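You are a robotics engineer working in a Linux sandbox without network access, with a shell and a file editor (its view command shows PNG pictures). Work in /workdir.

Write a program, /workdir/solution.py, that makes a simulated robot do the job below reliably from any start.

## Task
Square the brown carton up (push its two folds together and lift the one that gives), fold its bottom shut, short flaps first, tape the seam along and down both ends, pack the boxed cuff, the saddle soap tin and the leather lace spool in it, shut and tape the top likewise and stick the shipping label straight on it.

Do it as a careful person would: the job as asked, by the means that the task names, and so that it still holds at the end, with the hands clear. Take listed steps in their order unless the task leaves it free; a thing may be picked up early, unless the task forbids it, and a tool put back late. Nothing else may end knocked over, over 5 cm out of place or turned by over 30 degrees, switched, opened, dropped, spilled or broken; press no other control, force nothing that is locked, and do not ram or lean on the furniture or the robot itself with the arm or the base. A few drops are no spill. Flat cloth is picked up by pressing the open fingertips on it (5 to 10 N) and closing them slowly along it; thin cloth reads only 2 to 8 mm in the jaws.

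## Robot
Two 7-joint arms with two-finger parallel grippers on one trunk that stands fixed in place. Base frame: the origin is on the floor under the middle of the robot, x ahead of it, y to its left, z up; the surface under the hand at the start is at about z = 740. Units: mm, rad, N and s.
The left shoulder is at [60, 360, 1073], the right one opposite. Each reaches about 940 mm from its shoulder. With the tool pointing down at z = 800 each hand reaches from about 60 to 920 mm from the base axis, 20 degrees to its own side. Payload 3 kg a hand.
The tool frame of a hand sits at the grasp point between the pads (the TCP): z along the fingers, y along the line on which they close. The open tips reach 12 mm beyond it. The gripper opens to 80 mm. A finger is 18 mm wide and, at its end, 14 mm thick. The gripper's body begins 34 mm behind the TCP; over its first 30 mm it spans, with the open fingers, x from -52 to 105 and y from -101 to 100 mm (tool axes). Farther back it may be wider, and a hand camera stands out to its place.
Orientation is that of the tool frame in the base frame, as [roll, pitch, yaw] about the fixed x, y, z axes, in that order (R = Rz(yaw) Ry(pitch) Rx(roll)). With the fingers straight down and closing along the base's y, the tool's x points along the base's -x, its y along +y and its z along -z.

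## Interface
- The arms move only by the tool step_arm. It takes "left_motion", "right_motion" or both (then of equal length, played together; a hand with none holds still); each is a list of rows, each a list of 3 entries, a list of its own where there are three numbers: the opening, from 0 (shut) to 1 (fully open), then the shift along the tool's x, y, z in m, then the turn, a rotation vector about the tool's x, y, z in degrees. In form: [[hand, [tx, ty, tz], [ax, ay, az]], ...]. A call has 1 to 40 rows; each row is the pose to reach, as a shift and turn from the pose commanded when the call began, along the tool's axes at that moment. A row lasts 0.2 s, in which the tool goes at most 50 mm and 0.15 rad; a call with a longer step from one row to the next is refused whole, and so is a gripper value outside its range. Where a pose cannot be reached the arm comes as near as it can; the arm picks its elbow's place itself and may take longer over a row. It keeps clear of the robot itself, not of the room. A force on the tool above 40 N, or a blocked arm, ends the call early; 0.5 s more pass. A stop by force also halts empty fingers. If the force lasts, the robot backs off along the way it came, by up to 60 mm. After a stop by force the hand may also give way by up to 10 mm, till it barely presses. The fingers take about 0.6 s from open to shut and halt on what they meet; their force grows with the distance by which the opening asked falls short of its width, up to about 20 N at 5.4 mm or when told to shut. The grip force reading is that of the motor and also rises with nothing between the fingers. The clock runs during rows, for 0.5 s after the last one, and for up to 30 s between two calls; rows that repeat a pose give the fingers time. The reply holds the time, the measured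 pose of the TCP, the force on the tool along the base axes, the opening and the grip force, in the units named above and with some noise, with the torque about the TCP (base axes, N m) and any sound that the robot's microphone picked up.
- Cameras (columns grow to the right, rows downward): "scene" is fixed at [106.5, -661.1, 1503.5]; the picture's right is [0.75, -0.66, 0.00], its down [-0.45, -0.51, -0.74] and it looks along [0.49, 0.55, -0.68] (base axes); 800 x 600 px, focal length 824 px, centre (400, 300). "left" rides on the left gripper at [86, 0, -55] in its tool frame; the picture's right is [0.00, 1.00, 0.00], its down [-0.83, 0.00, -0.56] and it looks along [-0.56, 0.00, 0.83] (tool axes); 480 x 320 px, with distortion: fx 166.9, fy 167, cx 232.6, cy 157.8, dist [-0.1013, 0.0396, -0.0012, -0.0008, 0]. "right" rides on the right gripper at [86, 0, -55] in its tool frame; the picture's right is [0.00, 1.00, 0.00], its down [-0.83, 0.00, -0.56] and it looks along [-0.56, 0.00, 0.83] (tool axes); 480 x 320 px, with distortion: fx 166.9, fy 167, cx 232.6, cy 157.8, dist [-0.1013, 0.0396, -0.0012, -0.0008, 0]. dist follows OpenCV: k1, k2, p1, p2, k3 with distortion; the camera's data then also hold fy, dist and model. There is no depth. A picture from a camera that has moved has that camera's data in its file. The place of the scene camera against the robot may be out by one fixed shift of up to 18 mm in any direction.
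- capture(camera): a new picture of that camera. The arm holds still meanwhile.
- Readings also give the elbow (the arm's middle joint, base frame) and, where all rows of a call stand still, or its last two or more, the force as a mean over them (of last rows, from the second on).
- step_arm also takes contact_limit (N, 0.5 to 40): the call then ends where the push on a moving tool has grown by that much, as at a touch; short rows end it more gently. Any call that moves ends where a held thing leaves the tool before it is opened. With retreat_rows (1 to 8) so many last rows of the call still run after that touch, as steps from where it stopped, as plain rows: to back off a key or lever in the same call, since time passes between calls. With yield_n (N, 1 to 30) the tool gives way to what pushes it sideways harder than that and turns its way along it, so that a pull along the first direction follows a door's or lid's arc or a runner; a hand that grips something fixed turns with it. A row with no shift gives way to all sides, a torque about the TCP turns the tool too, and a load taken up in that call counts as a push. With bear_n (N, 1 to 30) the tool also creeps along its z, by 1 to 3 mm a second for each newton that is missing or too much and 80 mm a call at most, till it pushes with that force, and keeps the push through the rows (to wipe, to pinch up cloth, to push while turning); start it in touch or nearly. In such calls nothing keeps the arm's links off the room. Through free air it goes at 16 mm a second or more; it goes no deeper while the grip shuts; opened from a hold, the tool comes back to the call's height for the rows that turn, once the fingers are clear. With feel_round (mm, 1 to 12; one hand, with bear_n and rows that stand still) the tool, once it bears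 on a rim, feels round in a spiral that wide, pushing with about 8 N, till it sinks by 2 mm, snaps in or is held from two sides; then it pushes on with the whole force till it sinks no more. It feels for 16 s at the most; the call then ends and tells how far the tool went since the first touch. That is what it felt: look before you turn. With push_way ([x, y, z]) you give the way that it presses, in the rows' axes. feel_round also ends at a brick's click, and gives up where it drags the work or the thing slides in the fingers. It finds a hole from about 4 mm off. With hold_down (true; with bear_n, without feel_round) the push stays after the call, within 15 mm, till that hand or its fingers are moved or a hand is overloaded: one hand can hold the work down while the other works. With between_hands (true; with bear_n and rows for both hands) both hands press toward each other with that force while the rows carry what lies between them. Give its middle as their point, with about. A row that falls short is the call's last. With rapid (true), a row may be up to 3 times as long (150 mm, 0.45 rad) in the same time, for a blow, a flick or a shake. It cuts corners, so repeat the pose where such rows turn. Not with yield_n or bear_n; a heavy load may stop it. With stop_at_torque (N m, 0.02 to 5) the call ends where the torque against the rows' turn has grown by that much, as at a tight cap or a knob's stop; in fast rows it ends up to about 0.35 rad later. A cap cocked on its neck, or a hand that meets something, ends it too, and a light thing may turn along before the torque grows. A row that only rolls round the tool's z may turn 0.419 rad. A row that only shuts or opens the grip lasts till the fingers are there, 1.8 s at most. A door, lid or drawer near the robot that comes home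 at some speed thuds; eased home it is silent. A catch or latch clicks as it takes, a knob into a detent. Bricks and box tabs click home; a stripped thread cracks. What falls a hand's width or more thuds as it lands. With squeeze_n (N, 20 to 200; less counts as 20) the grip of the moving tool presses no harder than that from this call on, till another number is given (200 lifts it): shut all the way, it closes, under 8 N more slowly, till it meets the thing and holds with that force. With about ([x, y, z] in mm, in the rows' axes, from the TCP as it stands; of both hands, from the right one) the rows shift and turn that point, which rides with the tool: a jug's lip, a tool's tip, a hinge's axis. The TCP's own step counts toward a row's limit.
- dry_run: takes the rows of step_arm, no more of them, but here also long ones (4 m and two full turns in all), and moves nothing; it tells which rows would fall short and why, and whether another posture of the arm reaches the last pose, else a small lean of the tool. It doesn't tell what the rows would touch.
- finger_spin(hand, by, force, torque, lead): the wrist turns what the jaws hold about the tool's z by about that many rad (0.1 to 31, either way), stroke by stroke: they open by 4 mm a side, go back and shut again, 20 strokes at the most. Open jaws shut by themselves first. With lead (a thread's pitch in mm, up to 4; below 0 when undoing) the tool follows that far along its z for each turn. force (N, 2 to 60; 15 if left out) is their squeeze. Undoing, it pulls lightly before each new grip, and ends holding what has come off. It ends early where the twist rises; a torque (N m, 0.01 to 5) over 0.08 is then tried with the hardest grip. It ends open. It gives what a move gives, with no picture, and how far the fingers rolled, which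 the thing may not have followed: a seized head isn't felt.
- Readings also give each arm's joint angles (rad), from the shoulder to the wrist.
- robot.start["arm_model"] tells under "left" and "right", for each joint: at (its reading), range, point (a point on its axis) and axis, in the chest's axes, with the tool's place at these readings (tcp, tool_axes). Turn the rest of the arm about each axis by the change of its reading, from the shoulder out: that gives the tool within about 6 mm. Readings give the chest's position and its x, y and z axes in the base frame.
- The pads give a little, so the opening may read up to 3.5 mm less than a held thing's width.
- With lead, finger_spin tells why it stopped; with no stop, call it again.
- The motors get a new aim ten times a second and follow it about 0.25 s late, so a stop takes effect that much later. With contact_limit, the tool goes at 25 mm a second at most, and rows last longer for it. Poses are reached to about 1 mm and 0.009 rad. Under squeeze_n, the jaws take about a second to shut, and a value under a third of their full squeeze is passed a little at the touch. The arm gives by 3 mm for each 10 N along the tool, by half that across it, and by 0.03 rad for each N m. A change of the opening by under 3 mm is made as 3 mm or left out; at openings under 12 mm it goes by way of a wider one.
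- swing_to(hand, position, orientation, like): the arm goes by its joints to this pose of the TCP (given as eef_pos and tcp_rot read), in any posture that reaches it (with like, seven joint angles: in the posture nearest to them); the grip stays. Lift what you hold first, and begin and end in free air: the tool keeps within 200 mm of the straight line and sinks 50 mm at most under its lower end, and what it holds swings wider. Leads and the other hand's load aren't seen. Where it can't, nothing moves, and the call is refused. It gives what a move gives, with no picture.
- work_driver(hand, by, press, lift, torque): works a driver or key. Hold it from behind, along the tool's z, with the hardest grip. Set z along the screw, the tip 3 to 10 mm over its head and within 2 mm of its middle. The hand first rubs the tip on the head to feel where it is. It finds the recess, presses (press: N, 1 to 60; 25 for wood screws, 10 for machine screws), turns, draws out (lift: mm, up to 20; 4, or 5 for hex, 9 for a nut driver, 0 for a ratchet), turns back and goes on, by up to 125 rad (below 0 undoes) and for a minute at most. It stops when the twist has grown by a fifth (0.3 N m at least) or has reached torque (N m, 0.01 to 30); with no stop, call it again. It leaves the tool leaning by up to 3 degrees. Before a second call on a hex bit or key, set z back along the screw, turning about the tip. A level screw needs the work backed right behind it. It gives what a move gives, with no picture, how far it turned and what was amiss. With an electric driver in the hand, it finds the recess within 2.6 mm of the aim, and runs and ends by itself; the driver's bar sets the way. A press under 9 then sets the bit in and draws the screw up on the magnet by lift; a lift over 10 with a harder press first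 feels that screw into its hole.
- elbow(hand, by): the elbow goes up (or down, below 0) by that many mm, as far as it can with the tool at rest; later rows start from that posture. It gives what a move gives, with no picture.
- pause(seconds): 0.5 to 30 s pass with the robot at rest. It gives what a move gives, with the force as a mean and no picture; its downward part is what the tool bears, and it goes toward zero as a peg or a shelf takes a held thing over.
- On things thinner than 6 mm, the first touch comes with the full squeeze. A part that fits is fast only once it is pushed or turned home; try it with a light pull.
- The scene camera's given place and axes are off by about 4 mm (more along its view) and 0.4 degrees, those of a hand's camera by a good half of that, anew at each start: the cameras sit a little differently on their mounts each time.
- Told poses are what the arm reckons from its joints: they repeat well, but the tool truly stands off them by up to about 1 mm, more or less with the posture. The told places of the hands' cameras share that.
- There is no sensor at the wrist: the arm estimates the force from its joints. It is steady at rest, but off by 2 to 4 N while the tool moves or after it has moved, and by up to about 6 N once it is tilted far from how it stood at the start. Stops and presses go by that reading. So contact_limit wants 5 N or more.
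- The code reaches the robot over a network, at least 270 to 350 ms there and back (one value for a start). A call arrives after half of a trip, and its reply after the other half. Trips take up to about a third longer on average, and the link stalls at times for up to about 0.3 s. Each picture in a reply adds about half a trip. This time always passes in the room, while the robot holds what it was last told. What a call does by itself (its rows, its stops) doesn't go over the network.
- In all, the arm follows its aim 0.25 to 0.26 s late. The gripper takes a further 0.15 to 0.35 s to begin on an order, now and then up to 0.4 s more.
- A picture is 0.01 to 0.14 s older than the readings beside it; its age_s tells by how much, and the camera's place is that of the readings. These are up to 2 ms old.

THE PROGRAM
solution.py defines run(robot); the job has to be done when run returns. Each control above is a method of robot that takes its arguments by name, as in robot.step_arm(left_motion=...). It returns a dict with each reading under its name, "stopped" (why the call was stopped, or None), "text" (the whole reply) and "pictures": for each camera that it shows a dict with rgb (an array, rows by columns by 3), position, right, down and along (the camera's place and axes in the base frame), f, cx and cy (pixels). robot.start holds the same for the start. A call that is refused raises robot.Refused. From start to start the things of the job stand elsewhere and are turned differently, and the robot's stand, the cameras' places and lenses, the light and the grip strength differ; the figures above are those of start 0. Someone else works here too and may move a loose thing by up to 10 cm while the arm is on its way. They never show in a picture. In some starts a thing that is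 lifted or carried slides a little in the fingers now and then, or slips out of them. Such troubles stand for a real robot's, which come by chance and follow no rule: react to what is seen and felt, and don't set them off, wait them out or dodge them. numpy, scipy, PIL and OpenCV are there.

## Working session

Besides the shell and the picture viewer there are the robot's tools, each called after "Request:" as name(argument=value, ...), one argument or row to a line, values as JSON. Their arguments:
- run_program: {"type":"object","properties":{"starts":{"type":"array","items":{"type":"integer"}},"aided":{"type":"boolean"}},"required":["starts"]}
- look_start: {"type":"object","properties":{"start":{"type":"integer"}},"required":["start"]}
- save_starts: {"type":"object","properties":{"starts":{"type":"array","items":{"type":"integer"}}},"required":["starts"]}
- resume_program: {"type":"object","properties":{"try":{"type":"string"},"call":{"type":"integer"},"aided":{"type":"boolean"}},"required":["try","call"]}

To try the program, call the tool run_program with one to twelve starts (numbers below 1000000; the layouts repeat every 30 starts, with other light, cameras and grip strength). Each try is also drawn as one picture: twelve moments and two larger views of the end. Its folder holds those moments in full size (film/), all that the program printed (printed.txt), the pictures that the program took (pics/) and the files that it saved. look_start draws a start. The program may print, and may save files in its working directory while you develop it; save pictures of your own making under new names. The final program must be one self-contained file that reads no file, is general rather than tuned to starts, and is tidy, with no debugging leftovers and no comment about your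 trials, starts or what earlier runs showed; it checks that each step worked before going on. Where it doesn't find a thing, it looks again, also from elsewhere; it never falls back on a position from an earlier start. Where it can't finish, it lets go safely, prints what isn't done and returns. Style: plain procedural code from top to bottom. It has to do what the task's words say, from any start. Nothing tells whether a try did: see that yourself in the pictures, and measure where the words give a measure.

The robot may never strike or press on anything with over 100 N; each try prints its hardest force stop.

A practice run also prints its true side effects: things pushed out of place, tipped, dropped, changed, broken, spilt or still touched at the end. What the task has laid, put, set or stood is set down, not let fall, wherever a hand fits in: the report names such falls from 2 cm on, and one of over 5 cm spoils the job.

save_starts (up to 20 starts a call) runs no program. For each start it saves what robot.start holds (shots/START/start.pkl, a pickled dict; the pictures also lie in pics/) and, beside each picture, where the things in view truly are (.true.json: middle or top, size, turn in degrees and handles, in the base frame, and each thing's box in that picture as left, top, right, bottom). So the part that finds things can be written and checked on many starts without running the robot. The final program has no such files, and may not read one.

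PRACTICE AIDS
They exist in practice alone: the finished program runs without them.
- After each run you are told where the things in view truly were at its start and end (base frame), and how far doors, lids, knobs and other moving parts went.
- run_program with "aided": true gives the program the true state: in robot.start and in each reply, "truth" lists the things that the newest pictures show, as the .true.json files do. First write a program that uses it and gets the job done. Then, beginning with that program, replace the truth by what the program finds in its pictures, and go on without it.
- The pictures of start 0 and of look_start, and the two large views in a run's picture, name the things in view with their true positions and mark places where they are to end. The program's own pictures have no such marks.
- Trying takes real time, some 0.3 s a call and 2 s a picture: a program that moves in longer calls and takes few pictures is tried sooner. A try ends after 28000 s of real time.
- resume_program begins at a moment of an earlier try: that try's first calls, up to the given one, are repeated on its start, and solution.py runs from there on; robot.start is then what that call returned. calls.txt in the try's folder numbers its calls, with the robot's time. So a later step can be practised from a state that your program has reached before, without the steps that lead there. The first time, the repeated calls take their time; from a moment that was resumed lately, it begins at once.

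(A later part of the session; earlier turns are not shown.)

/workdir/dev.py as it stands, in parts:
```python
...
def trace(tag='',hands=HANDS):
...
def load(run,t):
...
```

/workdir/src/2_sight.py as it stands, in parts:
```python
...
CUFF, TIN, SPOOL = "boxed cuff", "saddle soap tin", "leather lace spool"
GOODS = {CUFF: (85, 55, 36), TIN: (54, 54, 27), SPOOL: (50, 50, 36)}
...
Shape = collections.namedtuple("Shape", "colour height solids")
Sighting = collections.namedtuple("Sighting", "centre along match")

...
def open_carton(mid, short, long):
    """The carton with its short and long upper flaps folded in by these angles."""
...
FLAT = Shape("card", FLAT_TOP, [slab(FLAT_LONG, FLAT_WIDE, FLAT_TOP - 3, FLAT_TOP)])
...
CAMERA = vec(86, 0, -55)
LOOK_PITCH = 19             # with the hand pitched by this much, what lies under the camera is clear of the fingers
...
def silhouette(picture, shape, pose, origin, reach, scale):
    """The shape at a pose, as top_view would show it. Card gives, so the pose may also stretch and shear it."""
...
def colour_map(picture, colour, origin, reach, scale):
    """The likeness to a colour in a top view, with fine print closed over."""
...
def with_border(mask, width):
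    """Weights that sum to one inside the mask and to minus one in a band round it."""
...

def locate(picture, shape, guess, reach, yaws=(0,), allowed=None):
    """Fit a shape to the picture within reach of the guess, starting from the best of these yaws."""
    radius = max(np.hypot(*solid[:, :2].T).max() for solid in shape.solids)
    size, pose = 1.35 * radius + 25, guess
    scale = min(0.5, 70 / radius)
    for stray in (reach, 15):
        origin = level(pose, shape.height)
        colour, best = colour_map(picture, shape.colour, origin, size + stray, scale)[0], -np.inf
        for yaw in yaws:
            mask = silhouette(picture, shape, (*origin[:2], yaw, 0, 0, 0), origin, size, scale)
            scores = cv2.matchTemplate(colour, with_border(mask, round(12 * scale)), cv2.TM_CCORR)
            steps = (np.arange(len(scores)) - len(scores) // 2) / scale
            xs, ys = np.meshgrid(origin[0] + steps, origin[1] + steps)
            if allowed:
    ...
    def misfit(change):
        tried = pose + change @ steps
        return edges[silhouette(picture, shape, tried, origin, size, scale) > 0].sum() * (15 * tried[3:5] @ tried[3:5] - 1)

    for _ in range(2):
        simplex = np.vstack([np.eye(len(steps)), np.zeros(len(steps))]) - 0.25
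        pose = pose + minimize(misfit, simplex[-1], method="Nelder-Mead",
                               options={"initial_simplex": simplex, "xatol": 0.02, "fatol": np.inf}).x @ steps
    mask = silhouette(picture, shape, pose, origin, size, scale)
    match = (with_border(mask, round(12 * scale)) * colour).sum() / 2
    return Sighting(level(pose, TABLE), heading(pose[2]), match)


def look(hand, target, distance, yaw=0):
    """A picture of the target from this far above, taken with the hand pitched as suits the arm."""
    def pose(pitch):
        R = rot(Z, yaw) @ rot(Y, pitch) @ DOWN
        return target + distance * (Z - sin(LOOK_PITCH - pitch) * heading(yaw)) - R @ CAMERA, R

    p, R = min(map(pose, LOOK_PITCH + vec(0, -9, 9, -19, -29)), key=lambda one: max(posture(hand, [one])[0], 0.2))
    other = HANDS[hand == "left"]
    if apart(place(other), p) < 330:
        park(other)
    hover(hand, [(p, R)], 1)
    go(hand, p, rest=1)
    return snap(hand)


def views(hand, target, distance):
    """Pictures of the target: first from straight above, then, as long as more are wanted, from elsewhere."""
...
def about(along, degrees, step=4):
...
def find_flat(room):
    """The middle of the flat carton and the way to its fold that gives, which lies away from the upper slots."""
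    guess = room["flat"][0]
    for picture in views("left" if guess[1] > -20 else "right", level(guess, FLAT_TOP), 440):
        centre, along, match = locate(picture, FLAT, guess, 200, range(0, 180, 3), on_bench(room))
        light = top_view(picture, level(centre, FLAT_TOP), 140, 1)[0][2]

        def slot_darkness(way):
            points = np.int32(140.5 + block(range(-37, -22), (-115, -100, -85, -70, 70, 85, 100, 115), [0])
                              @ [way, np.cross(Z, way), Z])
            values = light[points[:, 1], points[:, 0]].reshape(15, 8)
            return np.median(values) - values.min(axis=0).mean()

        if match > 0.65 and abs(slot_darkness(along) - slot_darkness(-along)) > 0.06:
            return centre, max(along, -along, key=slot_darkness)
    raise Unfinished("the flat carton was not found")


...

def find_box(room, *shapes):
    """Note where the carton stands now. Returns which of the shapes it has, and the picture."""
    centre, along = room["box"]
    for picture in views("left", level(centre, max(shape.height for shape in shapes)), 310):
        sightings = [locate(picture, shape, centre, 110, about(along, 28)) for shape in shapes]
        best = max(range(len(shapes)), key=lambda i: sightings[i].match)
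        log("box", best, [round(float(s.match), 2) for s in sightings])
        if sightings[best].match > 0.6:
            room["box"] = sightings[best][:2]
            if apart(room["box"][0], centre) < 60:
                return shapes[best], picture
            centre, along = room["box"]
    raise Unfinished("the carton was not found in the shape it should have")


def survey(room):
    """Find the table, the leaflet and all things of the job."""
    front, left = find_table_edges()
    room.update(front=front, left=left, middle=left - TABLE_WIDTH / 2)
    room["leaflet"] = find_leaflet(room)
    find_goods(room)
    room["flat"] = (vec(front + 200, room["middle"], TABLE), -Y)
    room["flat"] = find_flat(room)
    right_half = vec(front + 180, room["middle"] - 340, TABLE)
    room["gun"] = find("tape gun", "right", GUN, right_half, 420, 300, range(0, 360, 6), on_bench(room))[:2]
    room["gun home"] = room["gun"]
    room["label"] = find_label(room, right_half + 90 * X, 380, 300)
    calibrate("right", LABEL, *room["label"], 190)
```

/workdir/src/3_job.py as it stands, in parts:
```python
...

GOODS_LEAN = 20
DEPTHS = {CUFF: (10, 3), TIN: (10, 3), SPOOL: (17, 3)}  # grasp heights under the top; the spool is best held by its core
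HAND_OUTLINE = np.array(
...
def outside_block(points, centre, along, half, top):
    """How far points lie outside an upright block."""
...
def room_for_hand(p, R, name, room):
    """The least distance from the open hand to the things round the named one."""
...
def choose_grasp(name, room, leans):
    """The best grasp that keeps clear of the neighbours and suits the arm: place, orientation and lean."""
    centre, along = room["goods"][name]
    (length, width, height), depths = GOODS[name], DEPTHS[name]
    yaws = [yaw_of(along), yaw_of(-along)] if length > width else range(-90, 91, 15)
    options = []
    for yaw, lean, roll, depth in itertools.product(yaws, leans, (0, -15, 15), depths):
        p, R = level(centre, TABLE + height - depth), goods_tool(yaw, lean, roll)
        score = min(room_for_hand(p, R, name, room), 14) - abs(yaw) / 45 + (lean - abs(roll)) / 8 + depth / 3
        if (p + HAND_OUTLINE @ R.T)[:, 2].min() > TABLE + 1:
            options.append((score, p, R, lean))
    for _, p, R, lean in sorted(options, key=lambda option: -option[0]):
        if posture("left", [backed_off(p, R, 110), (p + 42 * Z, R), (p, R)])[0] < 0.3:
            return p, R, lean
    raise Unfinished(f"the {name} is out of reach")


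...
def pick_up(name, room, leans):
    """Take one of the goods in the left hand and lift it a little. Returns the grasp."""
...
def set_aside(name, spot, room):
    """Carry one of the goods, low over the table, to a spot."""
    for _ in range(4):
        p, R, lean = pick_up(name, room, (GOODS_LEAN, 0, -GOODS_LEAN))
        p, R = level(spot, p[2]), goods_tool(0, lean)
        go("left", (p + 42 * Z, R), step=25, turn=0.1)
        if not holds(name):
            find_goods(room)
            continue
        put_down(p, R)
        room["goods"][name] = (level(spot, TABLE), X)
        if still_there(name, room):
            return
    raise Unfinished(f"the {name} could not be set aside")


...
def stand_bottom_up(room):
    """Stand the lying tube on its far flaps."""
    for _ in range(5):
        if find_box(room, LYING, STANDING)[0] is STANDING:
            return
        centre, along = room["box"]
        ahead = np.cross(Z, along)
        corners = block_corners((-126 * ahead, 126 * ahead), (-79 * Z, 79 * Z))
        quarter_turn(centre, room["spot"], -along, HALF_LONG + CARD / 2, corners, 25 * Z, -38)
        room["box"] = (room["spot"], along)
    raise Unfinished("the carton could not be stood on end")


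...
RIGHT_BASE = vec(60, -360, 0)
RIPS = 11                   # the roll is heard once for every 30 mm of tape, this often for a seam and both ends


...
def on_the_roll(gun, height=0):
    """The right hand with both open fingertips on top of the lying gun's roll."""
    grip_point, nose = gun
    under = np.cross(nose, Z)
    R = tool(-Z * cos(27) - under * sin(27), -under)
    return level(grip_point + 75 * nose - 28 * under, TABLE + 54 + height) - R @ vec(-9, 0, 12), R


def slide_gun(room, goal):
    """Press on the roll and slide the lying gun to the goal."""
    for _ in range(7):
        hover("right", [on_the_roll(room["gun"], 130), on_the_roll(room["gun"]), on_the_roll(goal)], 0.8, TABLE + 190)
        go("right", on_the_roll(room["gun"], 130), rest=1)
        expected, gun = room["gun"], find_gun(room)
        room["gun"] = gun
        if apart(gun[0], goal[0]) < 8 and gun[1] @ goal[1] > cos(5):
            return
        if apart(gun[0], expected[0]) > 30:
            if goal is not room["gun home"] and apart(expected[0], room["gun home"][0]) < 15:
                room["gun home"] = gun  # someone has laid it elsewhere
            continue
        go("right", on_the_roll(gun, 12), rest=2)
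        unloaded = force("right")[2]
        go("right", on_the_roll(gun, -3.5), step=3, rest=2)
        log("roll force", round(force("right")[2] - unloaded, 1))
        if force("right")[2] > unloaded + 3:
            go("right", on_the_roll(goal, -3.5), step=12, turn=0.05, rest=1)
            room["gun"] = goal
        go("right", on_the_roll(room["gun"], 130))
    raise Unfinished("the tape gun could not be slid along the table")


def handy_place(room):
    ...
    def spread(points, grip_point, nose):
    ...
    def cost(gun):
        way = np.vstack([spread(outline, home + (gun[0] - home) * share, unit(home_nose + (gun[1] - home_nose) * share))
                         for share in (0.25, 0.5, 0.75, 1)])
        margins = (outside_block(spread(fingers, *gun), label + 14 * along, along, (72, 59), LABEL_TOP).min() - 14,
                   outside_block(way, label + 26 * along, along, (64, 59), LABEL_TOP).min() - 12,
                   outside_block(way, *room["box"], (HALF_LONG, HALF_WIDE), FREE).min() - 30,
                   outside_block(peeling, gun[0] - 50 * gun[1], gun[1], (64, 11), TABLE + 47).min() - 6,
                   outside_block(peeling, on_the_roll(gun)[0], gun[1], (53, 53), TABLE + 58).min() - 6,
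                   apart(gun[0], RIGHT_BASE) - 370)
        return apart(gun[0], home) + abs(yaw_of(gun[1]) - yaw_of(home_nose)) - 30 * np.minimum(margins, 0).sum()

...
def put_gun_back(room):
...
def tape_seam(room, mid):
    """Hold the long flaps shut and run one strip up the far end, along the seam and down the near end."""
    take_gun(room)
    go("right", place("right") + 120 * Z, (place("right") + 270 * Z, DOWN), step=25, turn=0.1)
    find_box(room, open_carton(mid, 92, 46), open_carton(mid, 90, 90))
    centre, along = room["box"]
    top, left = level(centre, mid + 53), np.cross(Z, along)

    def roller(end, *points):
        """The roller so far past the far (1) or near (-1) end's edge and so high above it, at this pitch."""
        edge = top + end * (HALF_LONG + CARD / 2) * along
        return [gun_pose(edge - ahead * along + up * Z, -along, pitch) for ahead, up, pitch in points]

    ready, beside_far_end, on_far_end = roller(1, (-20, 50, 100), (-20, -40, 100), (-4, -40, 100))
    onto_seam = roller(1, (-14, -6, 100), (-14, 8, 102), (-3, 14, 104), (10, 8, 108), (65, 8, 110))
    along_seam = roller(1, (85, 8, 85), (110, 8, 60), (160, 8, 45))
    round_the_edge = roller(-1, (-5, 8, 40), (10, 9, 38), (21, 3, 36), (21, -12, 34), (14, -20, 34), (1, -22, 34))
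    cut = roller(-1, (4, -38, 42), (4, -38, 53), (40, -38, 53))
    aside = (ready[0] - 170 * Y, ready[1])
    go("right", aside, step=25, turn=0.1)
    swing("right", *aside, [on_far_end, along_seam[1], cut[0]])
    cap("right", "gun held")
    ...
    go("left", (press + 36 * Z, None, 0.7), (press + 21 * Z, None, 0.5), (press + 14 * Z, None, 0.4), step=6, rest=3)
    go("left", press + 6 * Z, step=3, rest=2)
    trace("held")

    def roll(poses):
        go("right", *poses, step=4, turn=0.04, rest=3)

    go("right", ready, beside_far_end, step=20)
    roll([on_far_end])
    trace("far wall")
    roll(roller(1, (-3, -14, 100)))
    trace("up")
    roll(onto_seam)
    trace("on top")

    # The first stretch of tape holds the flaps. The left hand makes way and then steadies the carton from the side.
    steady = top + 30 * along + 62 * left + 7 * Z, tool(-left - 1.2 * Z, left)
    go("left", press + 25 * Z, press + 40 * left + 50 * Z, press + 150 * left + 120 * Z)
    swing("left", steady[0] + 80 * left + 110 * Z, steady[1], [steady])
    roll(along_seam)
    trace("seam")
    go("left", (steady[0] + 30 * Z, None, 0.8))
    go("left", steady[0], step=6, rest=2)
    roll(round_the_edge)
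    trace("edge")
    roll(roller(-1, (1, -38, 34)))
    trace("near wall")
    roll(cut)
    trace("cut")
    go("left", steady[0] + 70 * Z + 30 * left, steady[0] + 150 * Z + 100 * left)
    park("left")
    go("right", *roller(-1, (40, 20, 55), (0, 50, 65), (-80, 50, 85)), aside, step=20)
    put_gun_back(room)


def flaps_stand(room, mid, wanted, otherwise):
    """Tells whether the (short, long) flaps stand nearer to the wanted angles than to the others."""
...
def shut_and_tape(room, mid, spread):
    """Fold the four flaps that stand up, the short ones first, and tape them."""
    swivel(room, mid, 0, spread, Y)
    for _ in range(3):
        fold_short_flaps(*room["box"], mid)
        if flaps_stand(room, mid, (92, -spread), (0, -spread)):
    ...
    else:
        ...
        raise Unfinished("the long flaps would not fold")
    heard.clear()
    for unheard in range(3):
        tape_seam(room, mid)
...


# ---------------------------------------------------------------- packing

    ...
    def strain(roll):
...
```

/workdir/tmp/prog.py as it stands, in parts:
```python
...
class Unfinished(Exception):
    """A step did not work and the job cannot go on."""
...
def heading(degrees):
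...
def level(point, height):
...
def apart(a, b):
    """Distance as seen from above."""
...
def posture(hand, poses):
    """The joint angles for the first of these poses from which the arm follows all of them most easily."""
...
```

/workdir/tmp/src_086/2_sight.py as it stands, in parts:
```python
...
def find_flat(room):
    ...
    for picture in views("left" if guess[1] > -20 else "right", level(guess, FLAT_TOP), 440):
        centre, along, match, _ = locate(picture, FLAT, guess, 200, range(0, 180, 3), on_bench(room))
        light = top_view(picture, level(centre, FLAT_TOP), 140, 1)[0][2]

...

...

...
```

```bash
cd /workdir; python - <<'E'
s=open('src/3_job.py').read()
def rep(a,b):
    global s
    assert s.count(a)==1,(s.count(a),a)
    s=s.replace(a,b)
rep('''    """The right hand with both open fingertips on top of the lying gun's roll."""''',
'''    """The right hand with both open fingertips on the lying gun's roll, in line with the handle, where it won't tip."""''')
rep('''level(grip_point + 75 * nose - 28 * under, TABLE + 54 + height)''','''level(grip_point + 75 * nose - 2 * under, TABLE + 54 + height)''')
rep('''on_the_roll(goal)], 0.8, TABLE + 190)''','''on_the_roll(goal)], 0.65, TABLE + 190)''')
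s=s.replace('on_the_roll(gun, -3.5)','on_the_roll(gun, -3)').replace('on_the_roll(goal, -3.5)','on_the_roll(goal, -3)')
rep('''outside_block(peeling, on_the_roll(gun)[0], gun[1], (53, 53)''','''outside_block(peeling, spread([(75, -28)], *gun)[0], gun[1], (53, 53)''')
rep('''+ (lean - abs(roll)) / 8 + depth / 3''','''- (abs(lean - leans[0]) + abs(roll)) / 8 + depth / 3''')
rep('''pick_up(name, room, (GOODS_LEAN, 0, -GOODS_LEAN))''','''pick_up(name, room, (20, 34, 0, -20))''')
rep('''GOODS_LEAN = 20
''','')
# taping
rep('''RIPS = 11                   # the roll is heard once for every 30 mm of tape, this often for a seam and both ends
''','''STRETCHES = {"far end", "far edge", "first half", "second half", "near edge", "near end"}
''')
rep('''    """Hold the long flaps shut and run one strip up the far end, along the seam and down the near end."""''',
'''    """Hold the long flaps shut and run one strip up the far end, along the seam and down the near end.

    Returns the stretches on which tape was heard coming off the roll.
    """''')
rep('''(-20, -40, 100), (-4, -40, 100))''','''(-20, -40, 100), (-2, -40, 100))''')
rep('''    def roll(poses):
        go("right", *poses, step=4, turn=0.04, rest=3)
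''','''    def roll(stretch, poses):
        heard.clear()
        go("right", *poses, step=4, turn=0.04, rest=3)
        if "rip" in " ".join(heard):
            taped.add(stretch)
        trace(stretch, ["right"])
''')
rep('''    top, left = level(centre, mid + 53), np.cross(Z, along)
''','''    top, left, taped = level(centre, mid + 53), np.cross(Z, along), set()
''')
rep('''    roll([on_far_end])
    trace("far wall")
    roll(roller(1, (-3, -14, 100)))
    trace("up")
    roll(onto_seam)
    trace("on top")
''','''    roll("far end", [on_far_end])
    roll("far edge", roller(1, (-0.5, -14, 100)))
    roll("first half", onto_seam)
''')
rep('''    roll(along_seam)
    trace("seam")
''','''    roll("second half", along_seam)
''')
rep('''    roll(round_the_edge)
    trace("edge")
    roll(roller(-1, (1, -38, 34)))
    trace("near wall")
    roll(cut)
    trace("cut")
''','''    roll("top end", round_the_edge[:3])
    roll("near edge", round_the_edge[3:])
    roll("near end", roller(-1, (1, -38, 34)))
    roll("cut", cut)
''')
rep('''(-80, 50, 85)), aside, step=20)
    put_gun_back(room)
''','''(-80, 50, 85)), aside, step=20)
    put_gun_back(room)
    return taped
''')
old=s[s.index('    heard.clear()\n    for unheard'):s.index('# ---------------------------------------------------------------- packing')]
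new='''    taped = set()
    for _ in range(3):
        taped |= tape_seam(room, mid)
        log("sounds missing", STRETCHES - taped)
        if flaps_stand(room, mid, (90, 90), (92, 46)) and taped >= STRETCHES:
            return
    raise Unfinished("the tape would not go on")


'''
s=s.replace(old,new)
open('src/3_job.py','w').write(s)

s=open('src/2_sight.py').read()
rep('''"centre along match"''','''"centre along match pose"''')
rep('''centre, along, match = locate''','''centre, along, match, _ = locate''')
old=s[s.index('def locate('):s.index('def look(')]
new='''def extent(shape):
    """The radius of a shape, and the reach of a top view that takes in the shape and its surroundings."""
    radius = max(np.hypot(*solid[:, :2].T).max() for solid in shape.solids)
    return radius, 1.35 * radius + 25


def match(picture, shape, pose):
    """From -1 to 1: how well the shape at this pose stands out in the picture."""
    radius, size = extent(shape)
    origin, scale = level(pose, shape.height), min(3.0, 200 / radius)
    weights = with_border(silhouette(picture, shape, pose, origin, size, scale), round(12 * scale))
    return (weights * colour_map(picture, shape.colour, origin, size, scale)[0]).sum() / 2


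def locate(picture, shape, guess, reach, yaws=(0,), allowed=None):
    """Fit a shape to the picture within reach of the guess, starting from the best of these yaws."""
    radius, size = extent(shape)
    pose, scale = guess, min(0.5, 70 / radius)
'''+old[old.index('    for stray in'):old.index('    mask = silhouette(picture, shape, pose, origin, size, scale)\n    match')]+'''    return Sighting(level(pose, TABLE), heading(pose[2]), match(picture, shape, pose), pose)


'''
s=s.replace(old,new)
rep('''        centre, along, match, _ = locate(picture, FLAT''','''        centre, along, quality, _ = locate(picture, FLAT''')
rep('''        if match > 0.65 and abs(slot''','''        if quality > 0.65 and abs(slot''')
rep('''    p, R = min(map(pose, LOOK_PITCH + vec(0, -9, 9, -19, -29)), key=lambda one: max(posture(hand, [one])[0], 0.2))
''','''    def strain(one):
        return max(posture(hand, [(level(one[0], max(one[0][2], FREE)), one[1]), one])[0], 0.1)

    p, R = min(map(pose, LOOK_PITCH + vec(0, -9, 9, -19, -29)), key=strain)
''')
old=s[s.index('def find_box('):s.index('def survey(')]
new='''def find_box(room, *shapes):
    """Note where the carton stands now. Returns which of the shapes it has, and the picture from above."""
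    centre, along = room["box"]
    height = max(shape.height for shape in shapes)
    for picture in views("left", level(centre, height), 310):
        sightings = [locate(picture, shape, centre, 110, about(along, 28)) for shape in shapes]
        matches = vec(*[sighting.match for sighting in sightings])
        if len(shapes) > 1:
            # From the side, a shape of the wrong height no longer fits.
            side_view = look("left", level(centre + 130 * Y, height), 290)
            log("top", matches.round(2))
            matches = (matches + [match(side_view, shape, seen.pose) for shape, seen in zip(shapes, sightings)]) / 2
        log("box", matches.argmax(), matches.round(2))
        if matches.max() > 0.6:
            room["box"] = sightings[matches.argmax()][:2]
            if apart(room["box"][0], centre) < 60:
                return shapes[matches.argmax()], picture
            centre, along = room["box"]
            return find_box(room, *shapes)
    raise Unfinished("the carton was not found in the shape it should have")


'''
new=new.replace('''            centre, along = room["box"]
            return find_box(room, *shapes)
''','''            centre, along = room["box"]
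''')
s=s.replace(old,new)
open('src/2_sight.py','w').write(s)
s=open('src/3_job.py').read()
rep('''    find_box(room, open_carton(mid, 92, 46), open_carton(mid, 90, 90))
''','''    flaps_stand(room, mid, (92, 46), (90, 90))
''')
open('src/3_job.py','w').write(s)
E
cat > tmp/t3.py <<'E'
from vis import *
import copy
R_=pickle.load(open('rooms.pkl','rb'))
room=copy.deepcopy(R_[24])
for k in (TIN,CUFF,SPOOL):
  for x,y in ((271,411),(245,360),(245,300),(250,450),(274,288),(250,200),(250,560),(600,560),(690,200)):
    room['goods']={k:(vec(x,y,740),heading(39) if k==CUFF else X)}; room['flat']=(vec(400,-200,740),-Y); room['leaflet']=(vec(760,0,740),X)
    t=time.time()
    try:
        p,R,lean=choose_grasp(k,room,(20,34,0,-20)); o=f"l{lean} r{np.degrees(np.arcsin(R[2,1])):.0f} d{TABLE+GOODS[k][2]-p[2]:.0f} c{room_for_hand(p,R,k,room):.0f}"
    except Exception as e: o='NO'
    print(f"{k[-4:]}{x,y} {o} {time.time()-t:.0f}s",end=' | ')
  print()
for pitch in LOOK_PITCH + vec(0, -9, 9, -19, -29):
  for t in (vec(612,-6,740),vec(712,-6,740),vec(612,-106,740)):
    R = rot(Y, pitch) @ DOWN; p=t + 400 * (Z - sin(LOOK_PITCH - pitch) * X) - R @ CAMERA
    print(pitch,p.round(),round(posture('left',[(level(p,max(p[2],FREE)),R),(p,R)])[0],2),end=' | ')
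  print()
E
cd tmp; python t3.py
```

```text
 tin(271, 411) l34 r0 d10 c190 1s |  tin(245, 360) l34 r0 d10 c241 1s |  tin(245, 300) l34 r0 d10 c225 1s |  tin(250, 450) l34 r0 d10 c151 1s |  tin(274, 288) l20 r0 d10 c214 0s |  tin(250, 200) l20 r0 d10 c127 0s |  tin(250, 560) l20 r0 d10 c41 0s |  tin(600, 560) l20 r0 d10 c41 0s |  tin(690, 200) l20 r0 d10 c38 0s | 
cuff(271, 411) l34 r0 d10 c158 0s | cuff(245, 360) l34 r0 d10 c209 0s | cuff(245, 300) l34 r15 d3 c240 1s | cuff(250, 450) l34 r0 d10 c119 0s | cuff(274, 288) l34 r0 d10 c239 0s | cuff(250, 200) l34 r0 d10 c156 0s | cuff(250, 560) l20 r0 d10 c22 0s | cuff(600, 560) l20 r0 d10 c22 0s | cuff(690, 200) l20 r0 d10 c16 0s | 
pool(271, 411) l34 r0 d17 c190 1s | pool(245, 360) l34 r0 d17 c241 1s | pool(245, 300) l34 r0 d17 c225 1s | pool(250, 450) l34 r0 d17 c151 1s | pool(274, 288) l20 r0 d17 c214 0s | pool(250, 200) l20 r0 d17 c128 0s | pool(250, 560) l20 r0 d17 c41 0s | pool(600, 560) l20 r0 d17 c41 0s | pool(690, 200) l20 r0 d17 c39 0s | 
19.0 [ 675.   -6. 1060.] 0.09 | 19.0 [ 775.   -6. 1060.] 12.52 | 19.0 [ 675. -106. 1060.] 4.53 | 
10.0 [ 625.   -6. 1071.] 0.0 | 10.0 [ 725.   -6. 1071.] 0.52 | 10.0 [ 625. -106. 1071.] 0.0 | 
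28.0 [ 725.   -6. 1051.] 9.08 | 28.0 [ 825.   -6. 1051.] 40.33 | 28.0 [ 725. -106. 1051.] 21.94 | 
0.0 [ 568.   -6. 1085.] 0.0 | 0.0 [ 668.   -6. 1085.] 0.0 | 0.0 [ 568. -106. 1085.] 0.0 | 
-10.0 [ 512.   -6. 1101.] 0.0 | -10.0 [ 612.   -6. 1101.] 0.0 | -10.0 [ 512. -106. 1101.] 0.0 | 
```

```bash
cd /workdir && wc src/*.py && cat src/1_base.py
```

```text
  279  1167  9475 src/1_base.py
  393  2538 19289 src/2_sight.py
  798  4987 36457 src/3_job.py
 1470  8692 65221 total
"""Square, fold, tape, pack, shut and label a carton with two arms. Lengths in mm, angles in degrees."""
import collections
import contextlib
import itertools

import cv2
import numpy as np
from scipy.optimize import least_squares, minimize
from scipy.spatial.transform import Rotation
from scipy.stats import theilslopes

X, Y, Z = np.eye(3)
HANDS = ("left", "right")
SIDE = {"left": Y, "right": -Y}
TABLE = 740.0
FREE = TABLE + 340          # height at which a hand passes over everything on the table

# The carton: half length and half width between the middles of its walls, and so on.
HALF_LONG, HALF_WIDE, WALL, FLAP, CARD = 106.7, 76.7, 101.0, 76.0, 3.5
FLAT_LONG, FLAT_WIDE, FLAT_TOP = 360.0, 254.0, TABLE + 11
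MID_ON_FLAPS = TABLE + 126  # height of the walls' middle while it stands on open flaps
MID_ON_BOTTOM = TABLE + 53  # the same while it stands on its shut bottom

robot = None
now = {}                    # the newest readings
aim = {}                    # for each hand the place, orientation and opening last commanded
heard = []                  # the sounds picked up so far


class Unfinished(Exception):
    """A step did not work and the job cannot go on."""


# ---------------------------------------------------------------- geometry

def vec(*numbers):
    return np.array(numbers, float)


def unit(v):
    return np.asarray(v, float) / np.linalg.norm(v)


def sin(degrees):
    return np.sin(np.radians(degrees))


def cos(degrees):
    return np.cos(np.radians(degrees))


def rot(axis, degrees):
    return Rotation.from_rotvec(unit(axis) * np.radians(degrees)).as_matrix()


def heading(degrees):
    return vec(cos(degrees), sin(degrees), 0)


def yaw_of(direction):
    return np.degrees(np.arctan2(direction[1], direction[0]))


def wrap(degrees, period=360):
    return (degrees + period / 2) % period - period / 2


def level(point, height):
    return vec(point[0], point[1], height)


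def apart(a, b):
    """Distance as seen from above."""
    return np.hypot(a[0] - b[0], a[1] - b[1])


def tool(fingers, camera):
    """Orientation with the fingers pointing one way and the camera standing out toward another."""
    z = unit(fingers)
    x = unit(camera - z * (camera @ z))
    return np.column_stack([x, np.cross(z, x), z])


DOWN = tool(-Z, -X)


# ---------------------------------------------------------------- arm postures

def forward(hand, q):
    """Tool pose at these joint angles, with a point and the direction of each joint's axis."""
    model = now["arm_model"][hand]
    R, shift, points, axes = np.eye(3), np.array(now["chest position"], float), [], []
    for angle, rest, point, axis in zip(q, model["at"], np.array(model["point"]), np.array(model["axis"])):
        points.append(R @ point + shift)
        axes.append(R @ axis)
        step = cv2.Rodrigues(axis * (angle - rest))[0]
        shift, R = shift + R @ (point - step @ point), R @ step
    return R @ model["tcp"] + shift, R @ np.array(model["tool_axes"]).T, np.array(points), np.array(axes)


def solve_arm(hand, p, R, seed):
    """Joint angles near the seed that reach a pose with the elbow up and off the limits, and their cost."""
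    low, high = np.array(now["arm_model"][hand]["range"]).T

    def cramp(q):
        return np.maximum(q - high + 0.4, 0) - np.maximum(low + 0.4 - q, 0)

    def residual(q):
        p0, R0 = forward(hand, q)[:2]
        return np.r_[(p0 - p) / 15, 20 * cv2.Rodrigues(R0 @ R.T)[0].ravel(), 2 * cramp(q), 0.6 * q[2]]

    def slope(q):
        p0, _, points, axes = forward(hand, q)
        return np.vstack([np.cross(axes, p0 - points).T / 15, 20 * axes.T,
                          np.diag(2.0 * (cramp(q) != 0)), 0.6 * np.eye(7)[2]])

    fit = least_squares(residual, np.clip(seed, low + 0.01, high - 0.01), slope, (low, high), max_nfev=40, ftol=1e-3)
    return fit.x, fit.cost


def posture(hand, poses):
    """The joint angles for the first of these poses from which the arm follows all of them most easily."""
    best = (np.inf, None)
    for q5, q7 in itertools.product((0, -1.7, 1.7), (-2.6, -0.8, 1.0)):
        first, worst = solve_arm(hand, *poses[0], vec(0, 0.2, 0, 2.1, q5, 0.8, q7))
        q = first
        for p, R in poses[1:]:
            if worst < best[0]:
                before = q
                q, cost = solve_arm(hand, p, R, q)
                worst = max(worst, cost + max(0, np.abs(q - before).max() - 1.8))
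        worst += 0.01 * abs(first[4]) + 0.6 * max(0, abs(first[4]) - 1.9)
        if worst < best[0]:
            best = (worst, first)
    return best


# ---------------------------------------------------------------- moving

def place(hand):
    return np.array(now[hand + "_eef_pos"], float)


def facing(hand):
    return Rotation.from_euler("xyz", now[hand + "_tcp_rot"]).as_matrix()


def force(hand):
    return np.array(now[hand + "_wrist_force"], float)


def gap(hand):
    return now[hand + "_finger_gap"]


def take_in(reply):
    now.update(reply)
    heard.extend(line for line in reply["text"].splitlines() if "heard" in line)
    return reply


def stay(hand):
    """Take the pose where the hand stands as the one commanded."""
    aim[hand] = (place(hand), facing(hand), aim[hand][2])


def begin(the_robot):
    global robot
    robot = the_robot
    now.update(robot.start)
    for hand in HANDS:
        aim[hand] = (place(hand), facing(hand), min(1.0, gap(hand) / 80))


def rows_through(ways, step, turn):
    """Cut each hand's waypoints (place, orientation, opening; None keeps one) into rows that run together."""
    last = {hand: aim[hand] for hand in ways}
    rows = {hand: [] for hand in ways}
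    for i in range(max(map(len, ways.values()))):
        goal, spin, count = {}, {}, 1
        for hand, points in ways.items():
            point = points[min(i, len(points) - 1)]
            point = point if isinstance(point, tuple) else (point,)
            goal[hand] = tuple(old if new is None else new for new, old in itertools.zip_longest(point, last[hand]))
            spin[hand] = Rotation.from_matrix(last[hand][1].T @ goal[hand][1]).as_rotvec()
            need = max(np.linalg.norm(goal[hand][0] - last[hand][0]) / step, np.linalg.norm(spin[hand]) / turn)
            count = max(count, int(np.ceil(need - 1e-6)))
        for hand in ways:
            (p0, R0, _), (p1, _, opening) = last[hand], goal[hand]
            for share in np.arange(1, count + 1) / count:
                rows[hand].append((p0 + share * (p1 - p0), R0 @ cv2.Rodrigues(share * spin[hand])[0], opening))
        last = goal
    return rows


def move(ways, step=40, turn=0.13, rest=0, **options):
    """Move one or both hands through waypoints. Tells whether they got there without being stopped."""
    rows = rows_through(ways, step, turn)
    rows = {hand: rows[hand] + rows[hand][-1:] * rest for hand in rows}
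    for first in range(0, len(rows[next(iter(rows))]), 40):
        motions = {}
        for hand in rows:
            p0, R0, _ = aim[hand]
            motions[hand + "_motion"] = [
                [float(opening), (R0.T @ (p - p0) / 1000).tolist(),
                 Rotation.from_matrix(R0.T @ R).as_rotvec(degrees=True).tolist()]
                for p, R, opening in rows[hand][first:first + 40]]
        reply = take_in(robot.step_arm(**motions, **options))
        for hand in rows:
            aim[hand] = rows[hand][first:first + 40][-1]
        fell_short = "out of reach" in reply["text"] and any(
            np.linalg.norm(place(hand) - aim[hand][0]) > 12 for hand in rows)
        if reply["stopped"] or fell_short:
            for hand in rows:
                stay(hand)
            return False
    return True


def go(hand, *points, **options):
    return move({hand: points}, **options)


def together(pairs, **options):
    """Move both hands through waypoints given as (left, right) pairs."""
    return move(dict(zip(HANDS, zip(*pairs))), **options)


def grip(hand, opening):
    go(hand, (None, None, opening), rest=6)


def touch(hand, goal, push=6):
    """Move slowly toward the goal. Tells whether the hand met something on the way."""
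    return not go(hand, goal, step=2.5, contact_limit=push)


def wait(seconds):
    take_in(robot.pause(seconds=seconds))


def need(condition, complaint):
    if not condition:
        raise Unfinished(complaint)


def rise(hand, height=FREE):
    stay(hand)
    if place(hand)[2] < height - 5:
        go(hand, level(place(hand), height))


def swing(hand, p, R, then=()):
    """Go through free air to a pose, in a posture that also suits the poses that follow."""
    q = posture(hand, [(p, R), *then])[1]
    try:
        take_in(robot.swing_to(hand=hand, position=p.tolist(), like=q.tolist(),
                               orientation=Rotation.from_matrix(R).as_euler("xyz").tolist()))
    except robot.Refused:
        pass
    stay(hand)
    if np.linalg.norm(place(hand) - p) > 3 or np.trace(facing(hand).T @ R) < 2.999:
        need(go(hand, (p, R)), f"the {hand} hand could not get to {p.round()}")


def hover(hand, poses, opening=None, height=FREE):
    """Bring the hand over the first of these poses, ready to go through them."""
    rise(hand, height)
    p, R = poses[0][:2]
    swing(hand, level(p, max(height, p[2])), R, [pose[:2] for pose in poses])
    if opening is not None and opening != aim[hand][2]:
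        go(hand, (None, None, opening), rest=2)


def park(hand):
    rise(hand)
    swing(hand, vec(400, 0, FREE + 20) + 380 * SIDE[hand], DOWN)
```

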